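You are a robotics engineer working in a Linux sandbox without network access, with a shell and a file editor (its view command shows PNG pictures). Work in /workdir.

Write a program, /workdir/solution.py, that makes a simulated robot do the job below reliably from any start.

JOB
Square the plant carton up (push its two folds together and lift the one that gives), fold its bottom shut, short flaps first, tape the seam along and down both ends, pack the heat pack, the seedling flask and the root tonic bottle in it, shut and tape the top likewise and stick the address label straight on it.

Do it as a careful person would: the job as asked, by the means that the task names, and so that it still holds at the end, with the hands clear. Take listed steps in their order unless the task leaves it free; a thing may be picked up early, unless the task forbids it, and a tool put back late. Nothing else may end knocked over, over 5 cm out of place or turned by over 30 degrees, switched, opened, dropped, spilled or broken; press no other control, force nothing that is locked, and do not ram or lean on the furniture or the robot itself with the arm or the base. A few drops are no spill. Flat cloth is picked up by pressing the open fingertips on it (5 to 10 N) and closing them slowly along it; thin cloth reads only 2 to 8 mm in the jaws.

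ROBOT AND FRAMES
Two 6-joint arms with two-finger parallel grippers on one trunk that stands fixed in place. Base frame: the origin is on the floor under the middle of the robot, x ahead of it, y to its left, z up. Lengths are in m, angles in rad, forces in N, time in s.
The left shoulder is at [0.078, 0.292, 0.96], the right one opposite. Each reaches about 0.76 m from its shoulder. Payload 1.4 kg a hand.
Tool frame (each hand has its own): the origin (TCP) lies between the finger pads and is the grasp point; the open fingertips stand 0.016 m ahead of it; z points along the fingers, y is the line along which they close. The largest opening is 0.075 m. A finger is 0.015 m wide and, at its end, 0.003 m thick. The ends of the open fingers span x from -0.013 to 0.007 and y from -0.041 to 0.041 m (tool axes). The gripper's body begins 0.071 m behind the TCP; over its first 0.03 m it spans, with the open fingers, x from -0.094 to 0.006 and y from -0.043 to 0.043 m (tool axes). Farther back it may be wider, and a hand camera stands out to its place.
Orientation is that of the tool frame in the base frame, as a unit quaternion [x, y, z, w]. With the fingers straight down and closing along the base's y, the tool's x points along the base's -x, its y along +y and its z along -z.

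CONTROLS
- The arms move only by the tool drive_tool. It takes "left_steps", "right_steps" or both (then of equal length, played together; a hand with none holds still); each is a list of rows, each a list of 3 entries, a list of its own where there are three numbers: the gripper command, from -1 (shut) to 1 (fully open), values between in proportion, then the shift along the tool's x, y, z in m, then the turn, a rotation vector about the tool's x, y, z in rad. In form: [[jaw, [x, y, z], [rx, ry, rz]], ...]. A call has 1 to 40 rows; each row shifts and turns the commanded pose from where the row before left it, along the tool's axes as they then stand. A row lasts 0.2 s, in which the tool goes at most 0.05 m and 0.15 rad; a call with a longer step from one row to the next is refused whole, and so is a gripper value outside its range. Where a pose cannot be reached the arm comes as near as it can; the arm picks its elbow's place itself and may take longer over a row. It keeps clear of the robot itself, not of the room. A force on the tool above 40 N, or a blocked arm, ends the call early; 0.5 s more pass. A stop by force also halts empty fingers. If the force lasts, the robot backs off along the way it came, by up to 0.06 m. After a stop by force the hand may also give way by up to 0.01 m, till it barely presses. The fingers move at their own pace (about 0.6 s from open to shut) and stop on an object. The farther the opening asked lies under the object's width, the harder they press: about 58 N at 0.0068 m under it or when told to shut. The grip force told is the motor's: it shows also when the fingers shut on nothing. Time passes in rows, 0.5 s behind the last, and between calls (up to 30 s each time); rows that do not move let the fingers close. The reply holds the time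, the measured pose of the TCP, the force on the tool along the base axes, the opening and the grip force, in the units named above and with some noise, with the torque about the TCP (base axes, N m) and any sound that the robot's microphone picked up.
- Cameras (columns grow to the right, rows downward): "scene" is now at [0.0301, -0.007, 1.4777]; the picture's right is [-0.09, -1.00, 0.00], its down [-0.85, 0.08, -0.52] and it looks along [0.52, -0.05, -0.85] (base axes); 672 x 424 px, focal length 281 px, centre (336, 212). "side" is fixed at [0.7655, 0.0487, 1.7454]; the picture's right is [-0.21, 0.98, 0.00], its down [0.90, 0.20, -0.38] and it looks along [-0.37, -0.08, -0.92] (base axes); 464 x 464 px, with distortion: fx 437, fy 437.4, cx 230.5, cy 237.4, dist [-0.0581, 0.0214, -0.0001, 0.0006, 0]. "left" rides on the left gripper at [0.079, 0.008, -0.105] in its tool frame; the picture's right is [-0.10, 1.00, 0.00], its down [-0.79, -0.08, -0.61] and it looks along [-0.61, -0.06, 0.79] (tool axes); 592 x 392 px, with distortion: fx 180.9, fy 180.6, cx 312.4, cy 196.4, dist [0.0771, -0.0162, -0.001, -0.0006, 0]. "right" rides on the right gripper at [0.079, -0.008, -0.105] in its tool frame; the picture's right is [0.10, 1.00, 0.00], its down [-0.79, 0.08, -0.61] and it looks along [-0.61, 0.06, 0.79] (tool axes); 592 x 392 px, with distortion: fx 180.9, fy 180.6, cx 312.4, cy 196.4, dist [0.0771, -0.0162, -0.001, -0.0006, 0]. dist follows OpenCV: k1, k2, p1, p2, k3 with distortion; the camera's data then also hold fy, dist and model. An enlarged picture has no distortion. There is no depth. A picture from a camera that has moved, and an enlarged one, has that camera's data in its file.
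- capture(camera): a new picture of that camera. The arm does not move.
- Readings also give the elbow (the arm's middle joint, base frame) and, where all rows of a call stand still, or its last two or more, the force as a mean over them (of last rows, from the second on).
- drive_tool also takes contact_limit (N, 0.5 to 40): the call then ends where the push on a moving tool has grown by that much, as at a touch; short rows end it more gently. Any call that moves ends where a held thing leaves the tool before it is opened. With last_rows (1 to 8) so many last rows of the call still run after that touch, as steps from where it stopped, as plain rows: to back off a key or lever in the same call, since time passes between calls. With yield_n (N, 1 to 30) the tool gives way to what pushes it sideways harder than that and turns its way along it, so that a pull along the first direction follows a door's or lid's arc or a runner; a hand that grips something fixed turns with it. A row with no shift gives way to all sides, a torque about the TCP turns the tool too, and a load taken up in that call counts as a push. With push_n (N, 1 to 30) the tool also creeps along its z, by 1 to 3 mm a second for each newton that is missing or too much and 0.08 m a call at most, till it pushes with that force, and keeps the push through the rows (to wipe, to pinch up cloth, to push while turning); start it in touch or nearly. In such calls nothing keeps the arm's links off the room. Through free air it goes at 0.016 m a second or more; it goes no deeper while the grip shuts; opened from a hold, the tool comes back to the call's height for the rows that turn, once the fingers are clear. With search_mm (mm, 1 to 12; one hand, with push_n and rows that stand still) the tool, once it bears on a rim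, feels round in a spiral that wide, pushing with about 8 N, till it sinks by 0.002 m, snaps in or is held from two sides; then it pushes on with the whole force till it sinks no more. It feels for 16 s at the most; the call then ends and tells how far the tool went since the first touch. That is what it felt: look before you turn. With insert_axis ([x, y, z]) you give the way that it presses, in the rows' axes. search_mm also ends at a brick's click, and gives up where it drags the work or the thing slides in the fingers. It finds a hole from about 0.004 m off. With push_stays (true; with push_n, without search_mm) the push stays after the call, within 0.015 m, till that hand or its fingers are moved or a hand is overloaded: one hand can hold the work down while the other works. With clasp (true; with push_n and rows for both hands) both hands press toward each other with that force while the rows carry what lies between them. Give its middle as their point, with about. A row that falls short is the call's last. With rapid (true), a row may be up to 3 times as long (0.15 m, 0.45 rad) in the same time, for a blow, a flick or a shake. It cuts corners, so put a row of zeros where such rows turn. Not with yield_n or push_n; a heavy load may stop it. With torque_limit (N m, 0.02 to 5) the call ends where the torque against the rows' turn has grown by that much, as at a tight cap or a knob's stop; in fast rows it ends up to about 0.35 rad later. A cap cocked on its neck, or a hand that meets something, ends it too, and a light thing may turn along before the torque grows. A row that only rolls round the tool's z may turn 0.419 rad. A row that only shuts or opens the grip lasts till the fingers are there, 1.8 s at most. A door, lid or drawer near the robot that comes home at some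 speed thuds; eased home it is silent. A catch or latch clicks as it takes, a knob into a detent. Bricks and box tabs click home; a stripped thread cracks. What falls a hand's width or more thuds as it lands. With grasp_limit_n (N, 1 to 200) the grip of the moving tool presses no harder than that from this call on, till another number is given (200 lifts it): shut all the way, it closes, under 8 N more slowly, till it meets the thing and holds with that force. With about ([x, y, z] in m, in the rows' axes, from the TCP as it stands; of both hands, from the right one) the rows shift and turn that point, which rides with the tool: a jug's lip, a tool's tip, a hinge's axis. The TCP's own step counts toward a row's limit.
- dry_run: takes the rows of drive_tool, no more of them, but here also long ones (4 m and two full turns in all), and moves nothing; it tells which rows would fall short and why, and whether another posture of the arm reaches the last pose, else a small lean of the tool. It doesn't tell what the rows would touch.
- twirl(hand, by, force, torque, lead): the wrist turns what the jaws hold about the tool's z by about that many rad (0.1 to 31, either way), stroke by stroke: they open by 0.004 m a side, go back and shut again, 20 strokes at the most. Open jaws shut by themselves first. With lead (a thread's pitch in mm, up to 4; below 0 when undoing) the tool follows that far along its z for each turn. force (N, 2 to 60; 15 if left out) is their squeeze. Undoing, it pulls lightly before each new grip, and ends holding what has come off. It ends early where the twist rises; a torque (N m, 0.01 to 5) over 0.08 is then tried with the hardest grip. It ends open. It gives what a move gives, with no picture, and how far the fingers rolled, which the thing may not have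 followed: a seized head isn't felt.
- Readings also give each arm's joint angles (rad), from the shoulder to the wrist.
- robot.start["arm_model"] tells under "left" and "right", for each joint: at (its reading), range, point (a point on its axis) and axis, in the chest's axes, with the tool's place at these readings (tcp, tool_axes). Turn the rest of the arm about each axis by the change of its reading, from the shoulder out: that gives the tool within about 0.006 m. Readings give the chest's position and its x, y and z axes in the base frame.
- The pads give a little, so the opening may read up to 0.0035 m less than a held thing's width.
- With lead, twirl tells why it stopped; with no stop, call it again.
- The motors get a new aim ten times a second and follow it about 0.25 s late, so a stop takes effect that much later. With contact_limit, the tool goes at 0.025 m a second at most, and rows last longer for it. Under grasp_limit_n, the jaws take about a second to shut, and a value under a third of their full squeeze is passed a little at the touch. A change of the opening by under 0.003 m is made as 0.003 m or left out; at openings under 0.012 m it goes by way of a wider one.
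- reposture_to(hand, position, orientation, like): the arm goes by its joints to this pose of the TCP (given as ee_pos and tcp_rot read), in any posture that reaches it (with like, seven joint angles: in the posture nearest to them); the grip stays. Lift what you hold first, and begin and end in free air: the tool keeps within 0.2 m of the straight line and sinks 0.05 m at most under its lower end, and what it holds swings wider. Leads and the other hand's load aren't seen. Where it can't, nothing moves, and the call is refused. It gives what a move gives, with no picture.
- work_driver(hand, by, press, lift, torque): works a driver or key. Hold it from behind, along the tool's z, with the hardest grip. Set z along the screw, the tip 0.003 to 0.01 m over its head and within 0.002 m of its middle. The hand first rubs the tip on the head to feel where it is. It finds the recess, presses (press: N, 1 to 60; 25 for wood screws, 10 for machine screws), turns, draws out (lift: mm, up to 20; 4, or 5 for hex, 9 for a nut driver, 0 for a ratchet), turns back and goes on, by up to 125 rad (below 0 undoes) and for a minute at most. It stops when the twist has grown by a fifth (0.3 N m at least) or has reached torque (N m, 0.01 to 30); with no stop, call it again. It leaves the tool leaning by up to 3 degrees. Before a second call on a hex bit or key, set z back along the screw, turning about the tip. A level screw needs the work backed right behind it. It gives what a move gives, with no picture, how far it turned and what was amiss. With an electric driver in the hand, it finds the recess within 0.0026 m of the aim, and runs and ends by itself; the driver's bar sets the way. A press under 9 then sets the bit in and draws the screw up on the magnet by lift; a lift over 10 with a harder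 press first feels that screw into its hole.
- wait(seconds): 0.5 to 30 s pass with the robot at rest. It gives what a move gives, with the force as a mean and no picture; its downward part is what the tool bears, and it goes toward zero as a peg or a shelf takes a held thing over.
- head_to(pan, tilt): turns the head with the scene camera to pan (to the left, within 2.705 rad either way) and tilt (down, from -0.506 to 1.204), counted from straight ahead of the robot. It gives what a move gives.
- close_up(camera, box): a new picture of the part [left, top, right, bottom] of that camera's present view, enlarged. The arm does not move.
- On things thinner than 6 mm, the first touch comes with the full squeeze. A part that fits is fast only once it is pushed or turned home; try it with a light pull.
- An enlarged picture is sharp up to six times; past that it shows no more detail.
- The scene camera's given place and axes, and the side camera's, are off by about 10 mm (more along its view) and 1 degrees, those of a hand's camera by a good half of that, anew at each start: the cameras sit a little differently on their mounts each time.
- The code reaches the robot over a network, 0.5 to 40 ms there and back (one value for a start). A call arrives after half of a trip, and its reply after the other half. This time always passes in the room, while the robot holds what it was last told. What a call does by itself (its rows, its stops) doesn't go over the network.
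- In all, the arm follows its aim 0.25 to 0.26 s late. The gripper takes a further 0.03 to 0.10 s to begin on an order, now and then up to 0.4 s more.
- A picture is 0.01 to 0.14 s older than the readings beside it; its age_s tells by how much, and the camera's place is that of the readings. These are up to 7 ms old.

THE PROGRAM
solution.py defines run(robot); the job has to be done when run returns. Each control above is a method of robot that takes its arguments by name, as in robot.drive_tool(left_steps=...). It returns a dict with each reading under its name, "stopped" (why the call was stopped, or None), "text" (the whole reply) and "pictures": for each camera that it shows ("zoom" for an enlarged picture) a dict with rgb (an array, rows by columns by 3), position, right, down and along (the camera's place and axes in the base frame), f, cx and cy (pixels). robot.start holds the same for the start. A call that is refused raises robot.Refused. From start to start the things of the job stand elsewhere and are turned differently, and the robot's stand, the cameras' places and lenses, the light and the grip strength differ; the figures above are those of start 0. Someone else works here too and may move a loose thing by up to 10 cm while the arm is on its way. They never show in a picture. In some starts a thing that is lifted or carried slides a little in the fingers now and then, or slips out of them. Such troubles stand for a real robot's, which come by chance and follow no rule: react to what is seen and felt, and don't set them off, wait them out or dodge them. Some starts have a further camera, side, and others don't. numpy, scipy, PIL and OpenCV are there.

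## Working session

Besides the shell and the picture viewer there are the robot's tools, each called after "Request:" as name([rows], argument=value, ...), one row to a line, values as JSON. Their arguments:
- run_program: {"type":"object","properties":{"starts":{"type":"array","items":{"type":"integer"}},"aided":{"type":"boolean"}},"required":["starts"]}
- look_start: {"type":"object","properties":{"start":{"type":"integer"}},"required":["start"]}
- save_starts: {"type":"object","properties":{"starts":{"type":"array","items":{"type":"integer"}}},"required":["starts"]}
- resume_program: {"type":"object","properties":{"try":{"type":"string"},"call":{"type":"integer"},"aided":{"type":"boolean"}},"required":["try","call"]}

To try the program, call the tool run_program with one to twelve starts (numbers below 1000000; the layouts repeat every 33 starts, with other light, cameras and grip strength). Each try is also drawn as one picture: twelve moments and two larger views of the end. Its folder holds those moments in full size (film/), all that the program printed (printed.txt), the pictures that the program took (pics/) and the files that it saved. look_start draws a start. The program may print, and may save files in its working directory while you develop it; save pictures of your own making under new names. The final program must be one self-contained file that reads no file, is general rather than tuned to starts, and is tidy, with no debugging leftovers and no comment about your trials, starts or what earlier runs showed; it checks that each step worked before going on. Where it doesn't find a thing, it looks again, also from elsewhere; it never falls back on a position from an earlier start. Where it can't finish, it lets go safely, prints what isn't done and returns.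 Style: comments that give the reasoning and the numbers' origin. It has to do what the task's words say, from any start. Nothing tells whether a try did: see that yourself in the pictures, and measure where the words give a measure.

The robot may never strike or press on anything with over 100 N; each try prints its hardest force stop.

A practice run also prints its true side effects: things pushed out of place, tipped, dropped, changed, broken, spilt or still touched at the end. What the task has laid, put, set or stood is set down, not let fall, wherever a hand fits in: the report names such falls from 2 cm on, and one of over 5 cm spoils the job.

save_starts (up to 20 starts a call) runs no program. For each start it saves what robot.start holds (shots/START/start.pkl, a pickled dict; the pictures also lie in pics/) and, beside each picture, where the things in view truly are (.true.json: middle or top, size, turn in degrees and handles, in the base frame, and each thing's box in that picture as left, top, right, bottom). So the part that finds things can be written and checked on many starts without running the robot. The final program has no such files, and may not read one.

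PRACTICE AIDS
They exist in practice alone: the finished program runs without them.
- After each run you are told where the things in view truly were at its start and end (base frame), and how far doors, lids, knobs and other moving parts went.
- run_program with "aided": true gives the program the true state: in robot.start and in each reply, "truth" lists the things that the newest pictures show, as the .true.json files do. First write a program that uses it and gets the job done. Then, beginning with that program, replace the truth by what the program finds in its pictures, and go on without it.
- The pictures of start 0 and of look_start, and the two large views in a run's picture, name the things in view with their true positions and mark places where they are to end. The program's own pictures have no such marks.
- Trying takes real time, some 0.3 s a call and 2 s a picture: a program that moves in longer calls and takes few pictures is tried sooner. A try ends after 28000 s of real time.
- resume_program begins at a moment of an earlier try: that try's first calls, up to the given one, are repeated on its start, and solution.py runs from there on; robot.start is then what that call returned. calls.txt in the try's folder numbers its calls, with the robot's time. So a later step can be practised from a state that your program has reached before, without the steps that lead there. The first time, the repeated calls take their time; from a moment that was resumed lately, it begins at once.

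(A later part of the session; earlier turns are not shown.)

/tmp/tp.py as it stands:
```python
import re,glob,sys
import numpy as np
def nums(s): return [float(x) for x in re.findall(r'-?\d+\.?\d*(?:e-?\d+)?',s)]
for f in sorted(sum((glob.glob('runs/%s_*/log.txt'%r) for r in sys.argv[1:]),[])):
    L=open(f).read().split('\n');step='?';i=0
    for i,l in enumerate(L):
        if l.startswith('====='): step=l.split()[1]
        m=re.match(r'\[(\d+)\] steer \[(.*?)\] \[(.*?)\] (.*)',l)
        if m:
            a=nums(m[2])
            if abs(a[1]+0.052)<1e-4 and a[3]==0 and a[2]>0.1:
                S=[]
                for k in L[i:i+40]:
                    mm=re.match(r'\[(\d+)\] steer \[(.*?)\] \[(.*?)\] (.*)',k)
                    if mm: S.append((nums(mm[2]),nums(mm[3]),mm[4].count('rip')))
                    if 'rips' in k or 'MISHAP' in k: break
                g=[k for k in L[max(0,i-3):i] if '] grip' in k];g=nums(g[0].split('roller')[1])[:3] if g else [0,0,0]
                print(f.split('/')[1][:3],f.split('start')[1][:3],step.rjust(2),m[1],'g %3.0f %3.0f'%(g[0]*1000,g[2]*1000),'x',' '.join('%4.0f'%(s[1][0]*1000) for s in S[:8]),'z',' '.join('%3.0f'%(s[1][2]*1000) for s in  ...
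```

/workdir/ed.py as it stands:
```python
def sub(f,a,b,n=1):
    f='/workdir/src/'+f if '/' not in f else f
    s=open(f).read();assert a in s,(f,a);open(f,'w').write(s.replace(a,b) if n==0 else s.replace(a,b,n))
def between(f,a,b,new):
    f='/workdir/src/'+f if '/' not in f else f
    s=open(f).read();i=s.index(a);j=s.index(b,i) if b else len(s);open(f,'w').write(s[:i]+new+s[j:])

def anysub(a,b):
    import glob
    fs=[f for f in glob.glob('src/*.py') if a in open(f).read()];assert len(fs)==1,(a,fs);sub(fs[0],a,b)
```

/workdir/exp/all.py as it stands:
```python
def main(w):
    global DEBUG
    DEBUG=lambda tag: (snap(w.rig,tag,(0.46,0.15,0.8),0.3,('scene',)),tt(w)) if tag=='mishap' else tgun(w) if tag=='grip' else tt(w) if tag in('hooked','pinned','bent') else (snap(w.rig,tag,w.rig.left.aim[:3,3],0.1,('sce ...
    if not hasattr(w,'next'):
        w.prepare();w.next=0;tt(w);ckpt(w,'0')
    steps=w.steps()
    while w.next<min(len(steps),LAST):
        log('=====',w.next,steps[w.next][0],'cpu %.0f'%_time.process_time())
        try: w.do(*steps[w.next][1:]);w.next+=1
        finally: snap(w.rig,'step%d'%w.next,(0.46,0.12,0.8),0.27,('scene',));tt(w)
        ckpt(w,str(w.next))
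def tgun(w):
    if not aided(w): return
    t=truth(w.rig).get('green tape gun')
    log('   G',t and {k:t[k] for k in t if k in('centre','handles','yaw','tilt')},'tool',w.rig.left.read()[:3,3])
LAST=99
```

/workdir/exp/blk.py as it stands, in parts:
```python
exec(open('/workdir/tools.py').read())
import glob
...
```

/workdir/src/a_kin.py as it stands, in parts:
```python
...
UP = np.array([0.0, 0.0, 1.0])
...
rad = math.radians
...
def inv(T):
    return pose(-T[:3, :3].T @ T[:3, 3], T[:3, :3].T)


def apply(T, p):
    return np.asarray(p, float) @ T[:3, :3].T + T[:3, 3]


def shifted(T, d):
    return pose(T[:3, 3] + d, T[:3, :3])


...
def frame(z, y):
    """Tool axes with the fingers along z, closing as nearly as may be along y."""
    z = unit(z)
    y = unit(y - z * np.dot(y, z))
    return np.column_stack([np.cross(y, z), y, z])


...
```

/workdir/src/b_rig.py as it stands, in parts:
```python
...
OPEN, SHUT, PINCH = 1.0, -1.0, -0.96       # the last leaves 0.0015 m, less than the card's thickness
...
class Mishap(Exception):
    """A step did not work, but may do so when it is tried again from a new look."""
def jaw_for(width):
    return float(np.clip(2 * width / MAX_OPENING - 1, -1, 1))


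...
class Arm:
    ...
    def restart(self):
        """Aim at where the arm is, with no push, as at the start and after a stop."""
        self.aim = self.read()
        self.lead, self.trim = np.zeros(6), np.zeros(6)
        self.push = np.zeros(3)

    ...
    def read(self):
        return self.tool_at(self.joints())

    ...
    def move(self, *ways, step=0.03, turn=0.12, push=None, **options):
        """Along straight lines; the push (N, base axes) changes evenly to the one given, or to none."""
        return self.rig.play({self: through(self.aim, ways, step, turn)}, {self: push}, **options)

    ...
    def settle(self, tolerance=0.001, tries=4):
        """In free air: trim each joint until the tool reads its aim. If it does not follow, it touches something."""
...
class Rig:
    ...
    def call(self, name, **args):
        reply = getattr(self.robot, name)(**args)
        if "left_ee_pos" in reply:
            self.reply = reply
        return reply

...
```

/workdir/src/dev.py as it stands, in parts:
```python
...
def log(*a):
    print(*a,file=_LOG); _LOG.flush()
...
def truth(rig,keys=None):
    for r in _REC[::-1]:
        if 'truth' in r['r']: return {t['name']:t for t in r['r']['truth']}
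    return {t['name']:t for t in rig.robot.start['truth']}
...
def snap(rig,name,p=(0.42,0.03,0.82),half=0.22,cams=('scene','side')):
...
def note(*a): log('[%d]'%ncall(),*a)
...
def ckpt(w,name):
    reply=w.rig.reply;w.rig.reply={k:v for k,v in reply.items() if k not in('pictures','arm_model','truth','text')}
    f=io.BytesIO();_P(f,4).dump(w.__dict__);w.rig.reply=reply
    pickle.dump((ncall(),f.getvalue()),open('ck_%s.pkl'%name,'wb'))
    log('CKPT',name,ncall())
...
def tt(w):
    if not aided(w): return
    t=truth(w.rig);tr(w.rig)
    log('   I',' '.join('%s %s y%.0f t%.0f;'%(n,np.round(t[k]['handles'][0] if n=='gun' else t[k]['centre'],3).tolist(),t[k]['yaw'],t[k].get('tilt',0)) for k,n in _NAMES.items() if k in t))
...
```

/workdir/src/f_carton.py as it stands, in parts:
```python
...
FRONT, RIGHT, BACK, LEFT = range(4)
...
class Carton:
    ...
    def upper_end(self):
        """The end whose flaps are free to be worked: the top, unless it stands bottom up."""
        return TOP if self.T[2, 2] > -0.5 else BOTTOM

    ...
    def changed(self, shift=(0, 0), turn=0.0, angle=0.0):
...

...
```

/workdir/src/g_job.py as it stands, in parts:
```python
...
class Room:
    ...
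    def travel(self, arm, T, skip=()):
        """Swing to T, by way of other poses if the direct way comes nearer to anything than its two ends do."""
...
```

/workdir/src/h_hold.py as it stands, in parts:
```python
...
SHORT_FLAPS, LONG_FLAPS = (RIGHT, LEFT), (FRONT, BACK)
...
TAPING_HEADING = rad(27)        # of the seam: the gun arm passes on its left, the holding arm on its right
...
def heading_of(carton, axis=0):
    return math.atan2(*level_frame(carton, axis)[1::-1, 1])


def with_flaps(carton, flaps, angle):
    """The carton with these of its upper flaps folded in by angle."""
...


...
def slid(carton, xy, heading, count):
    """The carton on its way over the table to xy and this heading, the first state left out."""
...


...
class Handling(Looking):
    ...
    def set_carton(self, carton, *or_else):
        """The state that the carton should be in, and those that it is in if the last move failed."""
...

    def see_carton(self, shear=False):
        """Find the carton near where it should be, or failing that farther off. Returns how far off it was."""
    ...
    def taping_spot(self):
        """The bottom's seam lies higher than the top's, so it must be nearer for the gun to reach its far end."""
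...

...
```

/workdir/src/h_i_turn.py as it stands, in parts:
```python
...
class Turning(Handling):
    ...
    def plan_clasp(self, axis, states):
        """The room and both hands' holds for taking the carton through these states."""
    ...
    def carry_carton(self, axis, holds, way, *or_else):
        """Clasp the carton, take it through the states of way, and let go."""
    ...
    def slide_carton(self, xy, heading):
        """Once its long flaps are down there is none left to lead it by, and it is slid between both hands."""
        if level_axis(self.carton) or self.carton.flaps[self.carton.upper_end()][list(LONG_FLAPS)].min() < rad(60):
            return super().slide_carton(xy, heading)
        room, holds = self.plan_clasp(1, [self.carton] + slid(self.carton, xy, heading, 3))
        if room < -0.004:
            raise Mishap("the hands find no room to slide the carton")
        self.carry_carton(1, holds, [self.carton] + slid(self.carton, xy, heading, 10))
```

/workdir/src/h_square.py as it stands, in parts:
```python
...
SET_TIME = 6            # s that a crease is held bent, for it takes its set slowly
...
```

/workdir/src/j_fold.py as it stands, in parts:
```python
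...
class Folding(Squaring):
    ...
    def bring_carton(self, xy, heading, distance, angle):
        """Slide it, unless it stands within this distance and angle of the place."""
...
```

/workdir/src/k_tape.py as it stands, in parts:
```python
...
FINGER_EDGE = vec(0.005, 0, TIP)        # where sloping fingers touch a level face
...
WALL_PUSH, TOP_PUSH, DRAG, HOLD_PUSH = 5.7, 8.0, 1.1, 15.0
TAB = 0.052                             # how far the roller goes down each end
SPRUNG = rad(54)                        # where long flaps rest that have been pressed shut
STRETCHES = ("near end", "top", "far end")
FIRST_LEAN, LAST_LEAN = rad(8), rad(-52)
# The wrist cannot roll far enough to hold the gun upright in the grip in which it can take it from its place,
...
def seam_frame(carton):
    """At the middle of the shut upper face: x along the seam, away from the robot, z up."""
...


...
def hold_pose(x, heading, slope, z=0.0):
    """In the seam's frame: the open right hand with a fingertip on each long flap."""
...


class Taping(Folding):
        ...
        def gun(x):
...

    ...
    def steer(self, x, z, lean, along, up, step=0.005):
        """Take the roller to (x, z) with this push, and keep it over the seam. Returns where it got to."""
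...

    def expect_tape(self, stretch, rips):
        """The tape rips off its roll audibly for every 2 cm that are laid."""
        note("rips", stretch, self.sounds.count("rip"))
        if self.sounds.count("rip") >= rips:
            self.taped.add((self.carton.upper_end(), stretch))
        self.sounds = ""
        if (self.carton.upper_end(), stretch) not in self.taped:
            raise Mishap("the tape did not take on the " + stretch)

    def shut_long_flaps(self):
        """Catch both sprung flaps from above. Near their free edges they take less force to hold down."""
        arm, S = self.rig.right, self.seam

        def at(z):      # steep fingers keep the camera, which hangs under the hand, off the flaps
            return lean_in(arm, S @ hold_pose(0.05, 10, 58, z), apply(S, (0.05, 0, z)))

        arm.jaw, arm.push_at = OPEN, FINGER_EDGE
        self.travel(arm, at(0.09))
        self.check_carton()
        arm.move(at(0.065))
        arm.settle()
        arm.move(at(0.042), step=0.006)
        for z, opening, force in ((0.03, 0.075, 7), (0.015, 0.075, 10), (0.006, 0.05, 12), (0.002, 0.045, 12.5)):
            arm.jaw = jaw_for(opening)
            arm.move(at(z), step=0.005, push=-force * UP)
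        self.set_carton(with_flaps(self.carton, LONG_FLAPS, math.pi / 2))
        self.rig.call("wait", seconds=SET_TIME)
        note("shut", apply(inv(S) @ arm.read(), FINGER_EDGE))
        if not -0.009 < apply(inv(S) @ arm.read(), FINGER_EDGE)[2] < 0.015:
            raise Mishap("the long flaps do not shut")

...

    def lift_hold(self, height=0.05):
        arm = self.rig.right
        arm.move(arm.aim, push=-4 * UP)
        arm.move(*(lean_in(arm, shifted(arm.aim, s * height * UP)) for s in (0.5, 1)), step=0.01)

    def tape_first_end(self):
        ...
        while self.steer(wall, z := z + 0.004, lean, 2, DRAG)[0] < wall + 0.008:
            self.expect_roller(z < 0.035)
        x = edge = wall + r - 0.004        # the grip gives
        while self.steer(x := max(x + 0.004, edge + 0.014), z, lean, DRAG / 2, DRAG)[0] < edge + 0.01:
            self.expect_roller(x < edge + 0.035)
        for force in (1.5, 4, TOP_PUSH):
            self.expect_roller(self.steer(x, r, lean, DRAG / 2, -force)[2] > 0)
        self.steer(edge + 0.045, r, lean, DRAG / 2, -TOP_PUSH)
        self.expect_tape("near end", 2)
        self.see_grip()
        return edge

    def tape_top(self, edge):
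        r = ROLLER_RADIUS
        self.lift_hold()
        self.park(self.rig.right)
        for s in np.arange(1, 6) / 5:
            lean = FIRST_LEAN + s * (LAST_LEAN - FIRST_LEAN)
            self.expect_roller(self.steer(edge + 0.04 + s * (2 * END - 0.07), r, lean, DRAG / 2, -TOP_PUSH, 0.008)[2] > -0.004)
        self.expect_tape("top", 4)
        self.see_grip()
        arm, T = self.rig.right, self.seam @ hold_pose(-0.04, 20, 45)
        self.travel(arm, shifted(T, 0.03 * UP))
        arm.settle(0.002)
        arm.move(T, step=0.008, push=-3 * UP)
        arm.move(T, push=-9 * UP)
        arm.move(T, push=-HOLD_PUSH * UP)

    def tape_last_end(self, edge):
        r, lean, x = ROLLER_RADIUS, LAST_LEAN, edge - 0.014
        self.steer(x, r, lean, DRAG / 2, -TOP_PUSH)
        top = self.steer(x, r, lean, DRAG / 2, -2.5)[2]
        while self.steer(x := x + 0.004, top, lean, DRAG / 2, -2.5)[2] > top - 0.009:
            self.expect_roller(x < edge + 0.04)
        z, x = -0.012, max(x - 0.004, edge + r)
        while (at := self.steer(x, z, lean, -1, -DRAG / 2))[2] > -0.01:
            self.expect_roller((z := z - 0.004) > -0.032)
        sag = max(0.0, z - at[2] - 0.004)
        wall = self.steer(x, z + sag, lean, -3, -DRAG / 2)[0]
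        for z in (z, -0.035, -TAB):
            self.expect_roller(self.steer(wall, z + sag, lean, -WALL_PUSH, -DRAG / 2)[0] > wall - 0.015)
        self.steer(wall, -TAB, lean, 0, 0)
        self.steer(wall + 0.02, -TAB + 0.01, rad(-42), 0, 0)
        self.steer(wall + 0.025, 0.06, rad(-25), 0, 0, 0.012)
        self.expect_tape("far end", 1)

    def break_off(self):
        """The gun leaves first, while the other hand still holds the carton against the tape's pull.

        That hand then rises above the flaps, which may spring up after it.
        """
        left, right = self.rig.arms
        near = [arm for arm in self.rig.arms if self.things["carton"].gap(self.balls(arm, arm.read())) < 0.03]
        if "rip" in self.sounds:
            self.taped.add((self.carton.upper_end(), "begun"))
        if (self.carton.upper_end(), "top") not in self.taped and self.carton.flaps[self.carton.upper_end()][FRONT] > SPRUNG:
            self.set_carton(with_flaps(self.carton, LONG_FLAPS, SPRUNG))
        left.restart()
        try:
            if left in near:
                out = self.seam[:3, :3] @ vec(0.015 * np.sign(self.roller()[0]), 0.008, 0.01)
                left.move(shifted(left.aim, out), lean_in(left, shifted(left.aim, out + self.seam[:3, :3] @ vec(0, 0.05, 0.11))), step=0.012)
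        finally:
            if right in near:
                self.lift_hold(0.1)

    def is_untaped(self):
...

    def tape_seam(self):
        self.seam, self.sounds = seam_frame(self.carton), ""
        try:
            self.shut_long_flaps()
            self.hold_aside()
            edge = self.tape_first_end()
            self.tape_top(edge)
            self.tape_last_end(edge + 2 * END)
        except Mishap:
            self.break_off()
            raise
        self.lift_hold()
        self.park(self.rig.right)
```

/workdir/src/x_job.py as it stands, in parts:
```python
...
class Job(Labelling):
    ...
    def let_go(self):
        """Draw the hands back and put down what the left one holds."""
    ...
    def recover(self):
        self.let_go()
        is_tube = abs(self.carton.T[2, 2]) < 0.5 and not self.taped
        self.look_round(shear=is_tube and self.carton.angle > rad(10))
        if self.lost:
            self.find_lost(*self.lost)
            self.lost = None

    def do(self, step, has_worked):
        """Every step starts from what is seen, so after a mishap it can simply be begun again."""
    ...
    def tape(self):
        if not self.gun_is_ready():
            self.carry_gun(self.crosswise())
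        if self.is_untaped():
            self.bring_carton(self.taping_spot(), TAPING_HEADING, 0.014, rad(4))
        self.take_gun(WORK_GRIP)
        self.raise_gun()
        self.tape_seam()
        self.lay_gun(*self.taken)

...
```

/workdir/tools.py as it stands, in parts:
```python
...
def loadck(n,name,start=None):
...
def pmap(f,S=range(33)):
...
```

```bash
cd /workdir; python3 - <<'E'
exec(open('ed.py').read())
between('k_tape.py','        for z, opening, force in ((0.03, 0.075, 7)','    def lift_hold','''        across = 0.0        # a hand that strays sideways has too short a lever on one of the flaps
        for z, opening, force in ((0.03, 0.075, 7), (0.015, 0.075, 10), (0.006, 0.05, 12), (0.002, 0.045, 12.5), (0.002, 0.045, 13.5)):
            arm.jaw = jaw_for(opening)
            arm.move(shifted(at(z), across * S[:3, 1]), step=0.005, push=-force * UP)
            across = np.clip(across - 0.6 * self.holding_tips()[1], -0.008, 0.008)
            note("shutting", self.holding_tips())
        self.set_carton(with_flaps(self.carton, LONG_FLAPS, math.pi / 2))
        self.rig.call("wait", seconds=SET_TIME)
        note("shut", self.holding_tips())
        if DEBUG: DEBUG("shut")
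        if not -0.009 < self.holding_tips()[2] < 0.015:
            raise Mishap("the long flaps do not shut")

    def holding_tips(self):
        """Where the middle between the right hand's fingertips is in the seam's frame."""
        return apply(inv(self.seam) @ self.rig.right.read(), FINGER_EDGE)

    def hold_aside(self):
        """Swing the holding arm aside to make room for the gun. That may drag the carton along, so the seam is found anew."""
        arm, heading = self.rig.right, heading_of(self.carton)
        arm.jaw = OPEN
        arm.move(self.seam @ hold_pose(0.05, 73, 22), turn=0.06, push=-11 * UP)
        arm.move(arm.aim, push=-HOLD_PUSH * UP)
        note("held", self.holding_tips())
        off = self.see_carton()
        self.seam = seam_frame(self.carton)
        note("dragged", off, math.degrees(heading_of(self.carton) - heading), self.holding_tips())
        if DEBUG: DEBUG("held")
        if off > 0.025 or self.holding_tips()[1] < -0.008:
            raise Mishap("the carton has turned along with the holding hand")

''')
sub('k_tape.py','''            self.set_carton(with_flaps(self.carton, LONG_FLAPS, SPRUNG))
''','''            self.set_carton(with_flaps(self.carton, LONG_FLAPS, SPRUNG), self.carton)       # a little tape is enough to keep them down
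''')
E
sed -n '/^def st(/,/^def /p;/^def tt(/,/^def /p' src/dev.py; cat exp/deb.py; cat > /tmp/x.py <<'E'
def main(w):
    global DEBUG
    DEBUG=lambda tag: (snap(w.rig,tag,(0.44,0.04,0.9),0.16),tt(w)) if tag in('shut','held','mishap') else tgun(w) if tag=='grip' else None
    steps=w.steps()
    w.do(*steps[7][1:]);tt(w);snap(w.rig,'taped',(0.44,0.04,0.9),0.16)
    ckpt(w,'8');log("AGAIN")
    w.tape();tt(w);snap(w.rig,'taped',(0.44,0.04,0.9),0.16)
def tgun(w):
    t=truth(w.rig).get('green tape gun')
    log('   G',t and {k:t[k] for k in t if k in('centre','handles','yaw','tilt')},'tool',w.rig.left.read()[:3,3])
E
./mk /tmp/x.py 136 7 231
```

```text
def st(tag,*arms,C=None,at=None):
    for a in arms or _W.rig.arms:
        M=a.read();p=apply(M,a.push_at if at is None else at)
        log('[%d]'%ncall(),tag,a.hand[0],'tip',(p if C is None else apply(inv(C),p)).round(4),'m-a',((M[:3,3]-a.aim[:3,3])*1000).round(0),'a%.1f'%math.degrees(apart(M,a.aim)[1]),'F',a.force(),'op %.4f'%a.opening())
def truth(rig,keys=None):
def tt(w):
    if not aided(w): return
    t=truth(w.rig);tr(w.rig)
    log('   I',' '.join('%s %s y%.0f t%.0f;'%(n,np.round(t[k]['handles'][0] if n=='gun' else t[k]['centre'],3).tolist(),t[k]['yaw'],t[k].get('tilt',0)) for k,n in _NAMES.items() if k in t))
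Failed=Mishap
from scipy.optimize import least_squares
def joints_of(hand, reading):
def main(w):
    global DEBUG
    DEBUG=lambda tag: (snap(w.rig,tag,FOCUS,SPAN,CAMS),st(tag),tt(w)) if tag in TAGS else None
    steps=w.steps();last=w.next+COUNT
    while w.next<min(len(steps),last):
        log('=====',w.next,steps[w.next][0],'cpu %.0f'%_time.process_time())
        try: w.do(*steps[w.next][1:]);w.next+=1
        finally: snap(w.rig,'step%d'%w.next,(0.46,0.12,0.8),0.27,('scene',));tt(w)
        ckpt(w,str(w.next))
FOCUS,SPAN,CAMS=(0.5,0.03,0.85),0.22,('scene',)
resume try runs/136_start231 call 334
```

Request:
resume_program(try="runs/136_start231", call=334, aided=true)

```text
start 231: the program ran to its end; ended at 721 s after 139 calls; force stops 0; side effects: mo gun is still touched; picture: runs/138_start231/film.png
truly, at the start (base frame, m): plant carton middle [0.399, 0.044, 0.742], turned -78.0 degrees; heat pack middle [0.641, 0.237, 0.751], turned 24.0 degrees; plant carton inside top [0.351, 0.033, 0.818], turned -78.0 degrees; seedling flask middle [0.361, 0.239, 0.779], turned -95.0 degrees; root tonic bottle middle [0.454, 0.222, 0.781], turned 152.0 degrees; address label middle [0.423, -0.307, 0.815], turned -109.0 degrees; plant carton back bottom flap middle [0.339, -0.122, 0.751], turned to 0.0 degrees (shut 90.0, open 0.0); plant carton front bottom flap middle [0.308, 0.024, 0.742], turned to 0.0 degrees (shut 90.0, open 0.0); plant carton left bottom flap middle [0.304, 0.059, 0.748], turned to 0.0 degrees (shut 90.0, open 0.0); plant carton back wall middle [0.431, -0.103, 0.751], turned to 178.0 degrees (shut 90.0, open 0.0); plant carton left wall middle [0.392, 0.078, 0.748], turned to 2.0 degrees (shut 90.0, open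 0.0); plant carton back top flap middle [0.522, -0.083, 0.751], turned to 0.0 degrees (shut 90.0, open 0.0); plant carton front top flap middle [0.491, 0.063, 0.742], turned to 0.0 degrees (shut 90.0, open 0.0); plant carton left top flap middle [0.48, 0.097, 0.748], turned to 0.0 degrees (shut 90.0, open 0.0); label feeder middle [0.447, -0.315, 0.777], turned -109.0 degrees; green tape gun middle [0.492, 0.387, 0.769], turned 1.0 degrees
truly, at the end (base frame, m): plant carton middle [0.435, 0.118, 0.871], turned -151.0 degrees; heat pack middle [0.556, 0.387, 0.751], turned 9.0 degrees; plant carton inside top [0.472, 0.051, 0.921], turned -151.0 degrees; seedling flask middle [0.339, 0.387, 0.779], turned -80.0 degrees; root tonic bottle middle [0.441, 0.389, 0.781], turned 168.0 degrees; address label middle [0.423, -0.307, 0.815], turned -109.0 degrees; green tape gun middle [0.243, 0.628, 0.89], turned -20.0 degrees; plant carton back bottom flap middle [0.494, 0.019, 0.927], turned to 90.4 degrees (shut 90.0, open 0.0); plant carton front bottom flap middle [0.453, 0.085, 0.927], turned to 90.3 degrees (shut 90.0, open 0.0); plant carton left bottom flap middle [0.539, 0.086, 0.921], turned to 92.8 degrees (shut 90.0, open 0.0); plant carton right bottom flap middle [0.408, 0.018, 0.922], turned to 91.5 degrees (shut 90.0, open 0.0); plant carton back wall middle [0.513, -0.014, 0.871], turned to 88.2 degrees (shut 90.0, open 0.0); plant carton left wall middle [0.572, 0.105, 0.871], turned to 91.8 degrees (shut 90.0, open 0.0); plant carton right wall middle [0.376, -0.002, 0.871], turned to 91.8 degrees (shut 90.0, open 0.0); plant carton front top flap middle [0.435, 0.118, 0.778], turned to -0.0 degrees (shut 90.0, open 0.0); plant carton right top flap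 middle [0.375, -0.002, 0.782], turned to -0.0 degrees (shut 90.0, open 0.0)
truly, parts that move: plant carton back bottom flap turns from 90 (shut) to 0 (open) degrees: 0 at the start, -22.7 to 90.4 on the way, 90.4 at the end; plant carton front bottom flap turns from 90 (shut) to 0 (open) degrees: 0 at the start, -0.1 to 90.4 on the way, 90.3 at the end; plant carton left bottom flap turns from 90 (shut) to 0 (open) degrees: 0 at the start, 0 to 154.8 on the way, 92.8 at the end; plant carton back wall turns from 90 (shut) to 0 (open) degrees: 178 at the start, 45 to 178 on the way, 88.2 at the end; plant carton left wall turns from 90 (shut) to 0 (open) degrees: 2 at the start, 2 to 135 on the way, 91.8 at the end; plant carton back top flap turns from 90 (shut) to 0 (open) degrees: 0 at the start, 0 to 3.5 on the way, 1.8 at the end; plant carton front top flap turns from 90 (shut) to 0 (open) degrees: 0 at the start, -2.5 to 1.5 on the way, -0 at the end; plant carton left top flap turns from 90 (shut) to 0 (open) degrees: 0 at the start, 0 to 0 on the way, 0 at the end
EXC <run_path>.Mishap: the carton has turned along with the holding hand
```

```bash
cd /workdir; W=150 ./lv | grep -v "^   G"; python3 /tmp/tp.py 138; ./mont 2 600 $(ls runs/138*/s_*)
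```

```text
[338] last look gun 0.6853932584269663 0.0015178800782440077
[339] close in [ 0.0011 -0.0001  0.0007]
[343] pick gun 0.0217 0.022
[347] carton False [0.4289 0.0431 0.871 ] 91.78520240888857 [31174] fill 0.981 off 0.0056
[353] shutting [0.0485 0.0015 0.0279]
[354] shutting [0.0486 0.0037 0.0157]
[355] shutting [0.0477 0.004  0.0075]
[356] shutting [ 0.0469  0.0037 -0.001 ]
[357] shutting [ 0.0464  0.0039 -0.0032]
[358] shut [ 0.0466  0.0037 -0.0035]
   T  [0.405, 0.112, 0.871] -152.0 90 {'Kb': 90.3, 'bw': 92.5, 'Fb': 88.2, 'Ft': -1.0, 'Lb': 92.8, 'Lt': 0.0, 'lw': 87.5, 'Rb': 91.5, 'rw': 87.5}
[363] held [ 0.0485  0.0008 -0.0064]
[364] carton False [0.432 0.04  0.871] 91.78520240888857 [32463] fill 0.973 off 0.0075
[364] dragged 0.007500000000000062 0.0 [ 0.0435  0.0075 -0.0064]
   T  [0.403, 0.108, 0.871] -153.0 90 {'Kb': 90.4, 'Kt': 2.8, 'bw': 88.2, 'Fb': 90.4, 'Lb': 92.8, 'Lt': 0.0, 'lw': 91.8, 'Rb': 91.5, 'rw': 91.8}
[369] grip [0.0041 0.     0.0027] roller [-0.0043  0.     -0.0108] share 0.31
[387] rips near end 5
[388] grip [ 0.0038 -0.      0.0026] roller [-0.0038  0.     -0.0077] share 0.38
[396] rips top 7
[397] grip [ 0.0043 -0.      0.0018] roller [-0.0043  0.     -0.0033] share 0.49
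[417] rips far end 4
[420] low way False
[433] carton False [0.4357 0.0462 0.871 ] 91.78520240888857 [45641] fill 0.966 off 0.0104
   T  [0.409, 0.113, 0.871] -154.0 90 {}
AGAIN
[443] last look gun 0.6179775280898876 0.004119821452101145
[444] close in [-0.0011  0.0005  0.0004]
[448] pick gun 0.0217 0.022
[452] carton False [0.437  0.0444 0.871 ] 91.78520240888857 [48170] fill 0.983 off 0.0039
[459] shutting [ 0.0336 -0.0027  0.0023]
[460] shutting [ 0.0319 -0.0012 -0.0016]
[461] shutting [ 0.0325 -0.0013 -0.0034]
[462] shutting [ 0.0328  0.0015 -0.0036]
[463] shutting [ 0.034  -0.0009 -0.004 ]
[464] shut [ 0.034  -0.001  -0.0041]
   T  [0.41, 0.113, 0.871] -154.0 90 {'Kb': 90.4, 'bw': 88.2, 'Fb': 90.3, 'Ft': 0.9, 'Lb': 92.8, 'Lt': 0.0, 'lw': 91.8, 'Rb': 91.5, 'rw': 91.8}
[468] held [ 0.0498  0.0024 -0.0058]
[469] carton False [0.4651 0.0512 0.871 ] 91.78520240888857 [36807] fill 0.977 off 0.0359
[469] dragged 0.035899304395071274 3.151267873219527 [ 0.0217  0.0093 -0.0058]
   T  [0.435, 0.118, 0.871] -151.0 90 {'Kb': 90.4, 'Kt': 1.8, 'bw': 88.2, 'Fb': 90.3, 'Ft': -0.0, 'Lb': 92.8, 'lw': 91.8, 'Rb': 91.5, 'rw': 91.8}
Traceback (most recent call last):
  File "solution.py", line 3154, in run
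    try: main(w)
         ~~~~^^^
  File "solution.py", line 3194, in main
    w.tape();tt(w);snap(w.rig,'taped',(0.44,0.04,0.9),0.16)
    ~~~~~~^^
  File "solution.py", line 3040, in tape
    self.tape_seam()
    ~~~~~~~~~~~~~~^^
  File "solution.py", line 2504, in tape_seam
    self.hold_aside()
    ~~~~~~~~~~~~~~~^^
  File "solution.py", line 2404, in hold_aside
    raise Mishap("the carton has turned along with the holding hand")
<run_path>.Mishap: the carton has turned along with the holding hand

138 231  ? 373 g  -4 -11 x -131 -129 -128 -122 -120 -120 -120 -122 z -51 -31 -19  -8   0 1101|00000101
```

View /tmp/a.png

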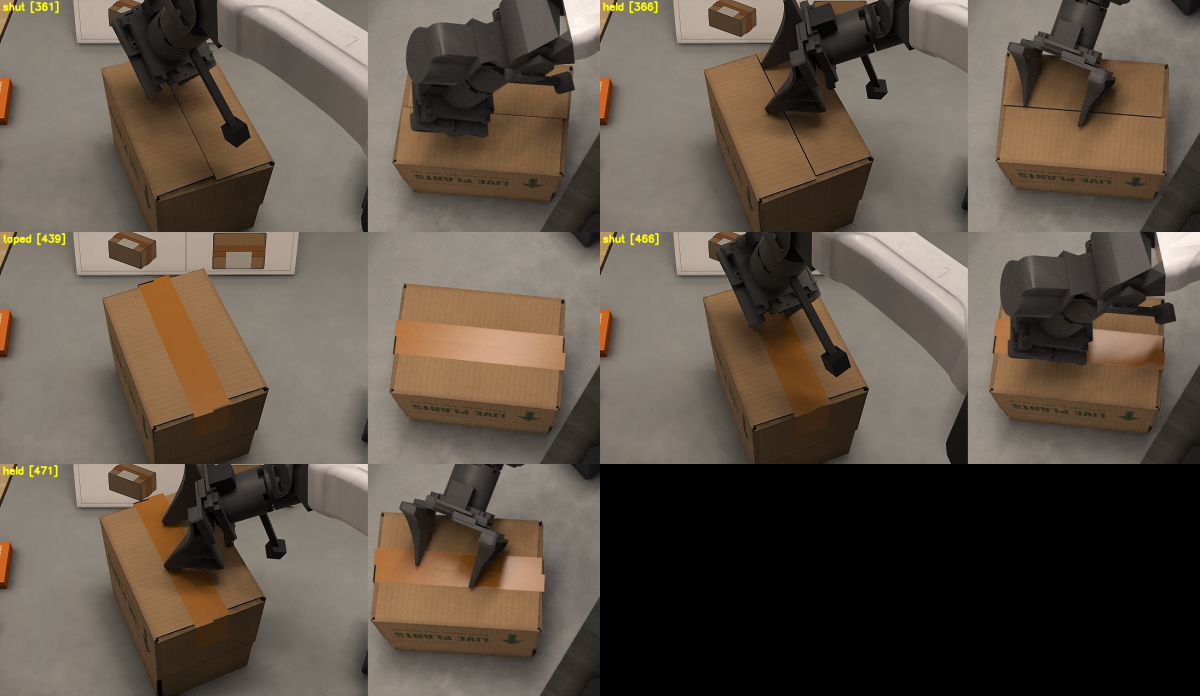

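```bash
cd /workdir; python3 - <<'E'
exec(open('ed.py').read())
between('k_tape.py','    def hold_aside(self):','    def lift_hold','''    def hold_down(self, T):
        arm = self.rig.right
        arm.jaw, arm.push_at = OPEN, FINGER_EDGE
        self.travel(arm, shifted(T, 0.03 * UP))
        arm.settle(0.002)
        arm.move(T, step=0.008, push=-3 * UP)
        arm.move(T, push=-9 * UP)
        arm.move(T, push=-HOLD_PUSH * UP)

    def hold_aside(self):
        """Hold the flaps from the side, to make room for the gun. The swing there may drag the carton, so the seam is found anew."""
        arm, T = self.rig.right, self.seam @ hold_pose(0.05, 73, 22)
        if self.carton.flaps[self.carton.upper_end()][FRONT] > SPRUNG:
            self.hold_down(T)
        else:
            self.shut_long_flaps()
            arm.jaw = OPEN
            arm.move(T, turn=0.06, push=-11 * UP)
            arm.move(T, push=-HOLD_PUSH * UP)
        note("held", self.holding_tips())
        off = self.see_carton()
        self.seam = seam_frame(self.carton)
        note("dragged", off, math.degrees(heading_of(self.carton)), self.holding_tips())
        if DEBUG: DEBUG("held")
        if off > 0.025 or self.holding_tips()[1] < -0.008:
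            raise Mishap("the carton has slid along with the holding hand")

''')
between('k_tape.py','        arm, T = self.rig.right, self.seam @ hold_pose(-0.04, 20, 45)','    def tape_last_end','''        self.hold_down(self.seam @ hold_pose(-0.04, 20, 45))

''')
sub('k_tape.py','''            self.shut_long_flaps()
            self.hold_aside()
            edge''','''            self.hold_aside()
            edge''')
sub('x_job.py','''        if self.is_untaped():
            self.bring_carton(self.taping_spot(), TAPING_HEADING, 0.014, rad(4))
''','''        self.bring_carton(self.taping_spot(), TAPING_HEADING, 0.014, rad(4))
''')
E
grep -n "is_untaped\|\.taped" src/*.py; cat > /tmp/x.py <<'E'
def main(w):
    global DEBUG
    DEBUG=lambda tag: (snap(w.rig,tag,(0.44,0.04,0.9),0.16),tt(w)) if tag in('shut','held','mishap') else None
    w.tape();tt(w);snap(w.rig,'taped',(0.44,0.04,0.9),0.16)
E
./mk /tmp/x.py 138 8 231
```

```text
src/h_hold.py:88:            if self.taped:      # on end it has much the same outline as bottom up
src/k_tape.py:153:            self.taped.add((self.carton.upper_end(), stretch))
src/k_tape.py:155:        if (self.carton.upper_end(), stretch) not in self.taped:
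src/k_tape.py:289:            self.taped.add((self.carton.upper_end(), "begun"))
src/k_tape.py:290:        if (self.carton.upper_end(), "top") not in self.taped and self.carton.flaps[self.carton.upper_end()][FRONT] > SPRUNG:
src/k_tape.py:301:    def is_untaped(self):
src/k_tape.py:302:        return all(end != self.carton.upper_end() for end, _ in self.taped)
src/x_job.py:10:        self.gun_home, self.lost, self.free_up_to, self.taped, self.label_is_down = None, None, math.inf, set(), False
src/x_job.py:55:        is_tube = abs(self.carton.T[2, 2]) < 0.5 and not self.taped
src/x_job.py:133:                ("shut and tape the " + name, self.tape, lambda: all((end, stretch) in self.taped for stretch in STRETCHES))]
resume try runs/138_start231 call 439
```

Request:
resume_program(try="runs/138_start231", call=439, aided=true)

```text
start 231: the program ran to its end; ended at 791 s after 80 calls; force stops 0; side effects: none; picture: runs/139_start231/film.png
truly, at the start (base frame, m): plant carton middle [0.399, 0.044, 0.742], turned -78.0 degrees; heat pack middle [0.641, 0.237, 0.751], turned 24.0 degrees; plant carton inside top [0.351, 0.033, 0.818], turned -78.0 degrees; seedling flask middle [0.361, 0.239, 0.779], turned -95.0 degrees; root tonic bottle middle [0.454, 0.222, 0.781], turned 152.0 degrees; address label middle [0.423, -0.307, 0.815], turned -109.0 degrees; plant carton back bottom flap middle [0.339, -0.122, 0.751], turned to 0.0 degrees (shut 90.0, open 0.0); plant carton front bottom flap middle [0.308, 0.024, 0.742], turned to 0.0 degrees (shut 90.0, open 0.0); plant carton left bottom flap middle [0.304, 0.059, 0.748], turned to 0.0 degrees (shut 90.0, open 0.0); plant carton back wall middle [0.431, -0.103, 0.751], turned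 to 178.0 degrees (shut 90.0, open 0.0); plant carton left wall middle [0.392, 0.078, 0.748], turned to 2.0 degrees (shut 90.0, open 0.0); plant carton back top flap middle [0.522, -0.083, 0.751], turned to 0.0 degrees (shut 90.0, open 0.0); plant carton front top flap middle [0.491, 0.063, 0.742], turned to 0.0 degrees (shut 90.0, open 0.0); plant carton left top flap middle [0.48, 0.097, 0.748], turned to 0.0 degrees (shut 90.0, open 0.0); label feeder middle [0.447, -0.315, 0.777], turned -109.0 degrees; green tape gun middle [0.492, 0.387, 0.769], turned 1.0 degrees
truly, at the end (base frame, m): plant carton middle [0.415, 0.12, 0.871], turned -156.0 degrees; heat pack middle [0.556, 0.387, 0.751], turned 9.0 degrees; plant carton inside top [0.447, 0.05, 0.921], turned -156.0 degrees; seedling flask middle [0.339, 0.387, 0.779], turned -80.0 degrees; root tonic bottle middle [0.441, 0.389, 0.781], turned 168.0 degrees; address label middle [0.423, -0.307, 0.815], turned -109.0 degrees; green tape gun middle [0.248, 0.621, 0.769], turned -21.0 degrees; label feeder middle [0.447, -0.315, 0.777], turned -109.0 degrees; pot deck middle [0.518, -0.595, 0.754], turned -2.0 degrees; parts block middle [0.408, -0.82, 0.748], turned -90.0 degrees; level float middle [0.408, -0.863, 0.789], turned -90.0 degrees
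truly, parts that move: plant carton back bottom flap turns from 90 (shut) to 0 (open) degrees: 0 at the start, 0 to 90.4 on the way, 90.4 at the end; plant carton front bottom flap turns from 90 (shut) to 0 (open) degrees: 0 at the start, 0 to 90.4 on the way, 90.4 at the end; plant carton left bottom flap turns from 90 (shut) to 0 (open) degrees: 0 at the start, 0 to 92.8 on the way, 92.8 at the end; plant carton back wall turns from 90 (shut) to 0 (open) degrees: 178 at the start, 88.2 to 178 on the way, 88.2 at the end; plant carton left wall turns from 90 (shut) to 0 (open) degrees: 2 at the start, 2 to 91.8 on the way, 91.8 at the end; plant carton back top flap turns from 90 (shut) to 0 (open) degrees: 0 at the start, 0 to 2.9 on the way, 0.8 at the end; plant carton front top flap turns from 90 (shut) to 0 (open) degrees: 0 at the start, -1 to 0.9 on the way, 0.9 at the end; plant carton left top flap turns from 90 (shut) to 0 (open) degrees: 0 at the start, 0 to 0 on the way, 0 at the end
```

```bash
cd /workdir; W=150 ./lv | grep -v "^   G"; python3 /tmp/tp.py 139; ./mont 1 600 $(ls runs/139*/s_*)
```

```text
[443] last look gun 0.5955056179775281 0.0043700861831360875
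[444] close in [-0.0005 -0.0001  0.0005]
[445] pick gun 0.0217 0.022
[452] held [ 0.0466  0.0012 -0.0059]
[453] carton False [0.437 0.045 0.871] 91.78520240888857 [40935] fill 0.977 off 0.0019
[453] dragged 0.0019337641979177422 25.567605512172946 [ 0.0461  0.0027 -0.0059]
   T  [0.409, 0.113, 0.871] -154.0 90 {'Kb': 90.4, 'Kt': 1.5, 'bw': 88.2, 'Fb': 90.3, 'Lb': 92.8, 'Lt': 0.0, 'lw': 91.8, 'Rb': 91.5, 'rw': 91.8}
[458] grip [0.0037 0.     0.0027] roller [-0.0037  0.     -0.006 ] share 0.37
[477] rips near end 5
[478] grip [0.0035 0.     0.0017] roller [-0.0035  0.     -0.0069] share 0.33
[486] rips top 7
[487] grip [ 0.0041 -0.      0.0007] roller [-0.0041  0.     -0.001 ] share 0.50
[506] rips far end 4
[509] low way False
   T  [0.415, 0.12, 0.871] -156.0 90 {}
139 231  ? 463 g  -4  -6 x -130 -129 -128 -122 -121 -120 -120 -121 z -50 -28 -21  -9   4 0101|00000101
```

```bash
cd /workdir; cat > /tmp/tf.py <<'E'
import re,glob,sys
def nums(s): return [float(x) for x in re.findall(r'-?\d+\.?\d*(?:e-?\d+)?',s)]
for f in sorted(sum((glob.glob('runs/%s_*/log.txt'%r) for r in sys.argv[1:]),[])):
    L=open(f).read().split('\n');step='?'
    for i,l in enumerate(L):
        if l.startswith('====='): step=l.split()[1]
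        if 'rips top' in l:
            S=[]
            for k in L[i+1:i+40]:
                mm=re.match(r'\[(\d+)\] steer \[(.*?)\] \[(.*?)\] (.*)',k)
                if mm: S.append((nums(mm[2]),nums(mm[3]),'r'*mm[4].count('rip')+'s'*mm[4].count('snap')))
                if 'rips' in k or 'MISHAP' in k: break
            if S: print(f.split('/')[1][:3],f.split('start')[1][:3],step.rjust(2),l.split()[0],''.join(s[2] or '.' for s in S[:-7]).ljust(11),' '.join('%3.0f,%3.0f%-2s'%(s[1][0]*1000,s[1][2]*1000,s[2]) for s in S[-7:]))
E
python3 /tmp/tf.py 128 136 138 139
```

```text
128 200  7 [421] r.........  127,-17   125,-14r  125,-36   125,-53r  128,-55   145,-55   150, 50s 
128 202  7 [407] r.......    134,-17   132,-15r  132,-38   132,-54r  138,-54   153,-57   161, 53s 
128 212  7 [406] .........   135,-18   133,-17r  133,-35r  134,-53r  138,-58   155,-56   162, 49s 
128 218  7 [408] r......     130,-13   128,-15r  128,-35r  128,-53r  135,-55   151,-52   158, 54s 
128 220  7 [436] r......     131,-13   128,-17r  128,-34r  128,-51r  133,-53   150,-47   155, 55s 
128 226  7 [463] ........    134,-14   130,-13r  129,-36   129,-53   137,-54r  156,-52   161, 52s 
128 227  7 [532] r......     130,-17   128,-15r  128,-34   128,-52r  134,-54   149,-51   155, 50s 
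128 230  7 [518] r......     126,-15   124,-18r  120,-38r  120,-54   127,-54   146,-48   151, 54s 
136 232  7 [398] .........   130,-15   128,-14r  128,-36   128,-54r  133,-54   155,-53   158, 53s 
136 233  7 [397] r......     134,-14   132,-16r  132,-37   131,-55r  138,-58   157,-51   164, 54s 
136 234  7 [481] ......r..   128,-14   126,-13r  126,-34r  126,-50r  130,-53   147,-50   154, 53s 
136 235  7 [407] r......     135,-13   126,-20r  127,-42r  127,-56   134,-63   154,-50   159, 54s 
136 236  7 [393] r.......    134,-10   132,-20r  132,-38   132,-48r  136,-50   157,-51   162, 54s 
136 236 16 [671] ......      131,-12r  128,-21   128,-34r  128,-48r  136,-51   152,-49   159, 52s 
136 237  7 [450] r.......    136,-15   128,-19r  129,-39r  129,-49   139,-56   157,-53   162, 58s 
136 238  7 [408] r.....      134,-15   132,-26r  132,-43r  132,-57   137,-59   152,-51   160, 54s 
136 239  7 [436] r....r      133,-12   130,-20r  130,-44r  129,-55   136,-56   154,-51   161, 51s 
136 239 16 [703] r....       131,-14   129,-25r  128,-41   128,-54r  134,-56   149,-53   159, 49s 
136 240  7 [461] r....r      131,-13   128,-24r  127,-40r  127,-51   132,-55   149,-52   157, 53s 
136 240 16 [764] r......     126,-19   124,-19r  122,-37   123,-53r  128,-54   142,-50   148, 53s 
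136 241  7 [394] r......     130,-15   128,-22r  128,-49r  127,-57   133,-59   152,-51   157, 50s 
136 241 16 [669] r......     127,-16   125,-22r  124,-37   124,-54r  128,-59   148,-55   154, 52s 
138 231  ? [396] r.....r.    127,-18   125,-16r  125,-37r  125,-55   130,-57   146,-54   153, 53s 
139 231  ? [486] r.......    127,-20r  124,-14r  125,-38r  124,-51   130,-55   147,-53   152, 50s 
```

```bash
cd /workdir; python3 - <<'E'
exec(open('ed.py').read())
between('k_tape.py','    def expect_tape(self','    def shut_long_flaps','''    def expect_tape(self, stretch, rips):
        """The tape rips off its roll audibly for every 2 cm that are laid, and it snaps if it has been left behind."""
        sounds, self.sounds = self.sounds, ""
        note("rips", stretch, sounds.count("rip"))
        if sounds.count("rip") < rips or "snap" in sounds:
            raise Mishap("the tape did not take on the " + stretch)

''')
sub('k_tape.py','self.expect_tape("near end", 2)','self.expect_tape("near end", 3)')
sub('k_tape.py','self.expect_tape("top", 4)','self.expect_tape("top", 6)')
sub('k_tape.py','''        sag = max(0.0, z - at[2] - 0.004)
''','''        sag, self.sounds = max(0.0, z - at[2] - 0.004), ""
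''')
sub('k_tape.py','''        self.steer(wall, -TAB, lean, 0, 0)
        self.steer(wall + 0.02, -TAB + 0.01, rad(-42), 0, 0)
        self.steer(wall + 0.025, 0.06, rad(-25), 0, 0, 0.012)
        self.expect_tape("far end", 1)
''','''        self.steer(wall, -TAB, lean, 0, 0)
        self.expect_tape("far end", 2)
        self.taped.add(self.carton.upper_end())
        self.steer(wall + 0.02, -TAB + 0.01, rad(-42), 0, 0)
        self.steer(wall + 0.025, 0.06, rad(-25), 0, 0, 0.012)       # drawn away, the tape snaps off
''')
between('k_tape.py','        if "rip" in self.sounds:','        left.restart()','''        self.doubt_flaps()
''')
between('k_tape.py','    def is_untaped(self):','    def tape_seam','''    def doubt_flaps(self):
        """Flaps that have been pressed shut spring up again, unless a little tape has taken on them."""
        end = self.carton.upper_end()
        if end not in self.taped and self.carton.flaps[end][FRONT] >= SPRUNG:
            self.set_carton(*(with_flaps(self.carton, LONG_FLAPS, angle) for angle in (SPRUNG, math.pi / 2)))

''')
sub('k_tape.py','STRETCHES = ("near end", "top", "far end")\n','')
sub('x_job.py','lambda: all((end, stretch) in self.taped for stretch in STRETCHES))','lambda: end in self.taped)')
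sub('x_job.py','''        self.let_go()
        is_tube''','''        self.let_go()
        self.doubt_flaps()
        is_tube''')
E
cat > /tmp/t8.py <<'E'
exec(open('tools.py').read())
def note(*a): pass
def f(a):
    w=loadck(*a);c0=with_flaps(w.carton,LONG_FLAPS,math.pi/2);out=[]
    for d,t in (((0.03,0),5),((0.02,-0.03),12),((0.0,0.03),-8)):
        c=c0.changed(d,rad(t));st=[c]+slid(c,w.taping_spot(),TAPING_HEADING,3);r,h=w.plan_clasp(1,st);out.append(round(r*1000))
    return a,out
L=[(int(p.split('/')[-2][:3]),p.split('ck_')[1][:-4],int(p.split('/')[-2].split('start')[1])) for p in sorted(glob.glob('runs/136_*/ck_16.pkl')+glob.glob('runs/136_*/ck_7.pkl'))]
pmap(f,L)
E
python3 /tmp/t8.py
```

```text
((136, '7', 231), [15, 15, 15])
((136, '16', 232), [-11, -20, -10])
((136, '7', 232), [15, 15, 15])
((136, '7', 233), [15, 15, 15])
((136, '7', 234), [15, 15, 15])
((136, '7', 235), [12, 15, 12])
((136, '16', 236), [-16, -25, -12])
((136, '7', 236), [15, 15, 15])
((136, '7', 237), [15, 15, 15])
((136, '7', 238), [12, 12, 12])
((136, '16', 239), [-20, -31, -20])
((136, '7', 239), [15, 15, 15])
((136, '16', 240), [-22, -30, -19])
((136, '7', 240), [14, 15, 14])
((136, '16', 241), [-17, -25, -14])
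((136, '7', 241), [15, 15, 15])
```

```bash
cd /workdir; python3 - <<'E'
exec(open('ed.py').read())
sub('h_i_turn.py','''        if room < -0.004:
            raise Mishap("the hands find no room to slide the carton")
        self.carry_carton(1, holds, [self.carton] + slid(self.carton, xy, heading, 10))
''','''        if room > -0.004:
            self.carry_carton(1, holds, [self.carton] + slid(self.carton, xy, heading, 10))
''')
sub('h_i_turn.py','''it is slid between both hands."""''','''it is slid between both hands if they have room."""''')
E
./final /tmp/fin.py | tail -5; ./mk exp/all.py
```

```text
/tmp/fin.py 3016 lines; longest 150
```

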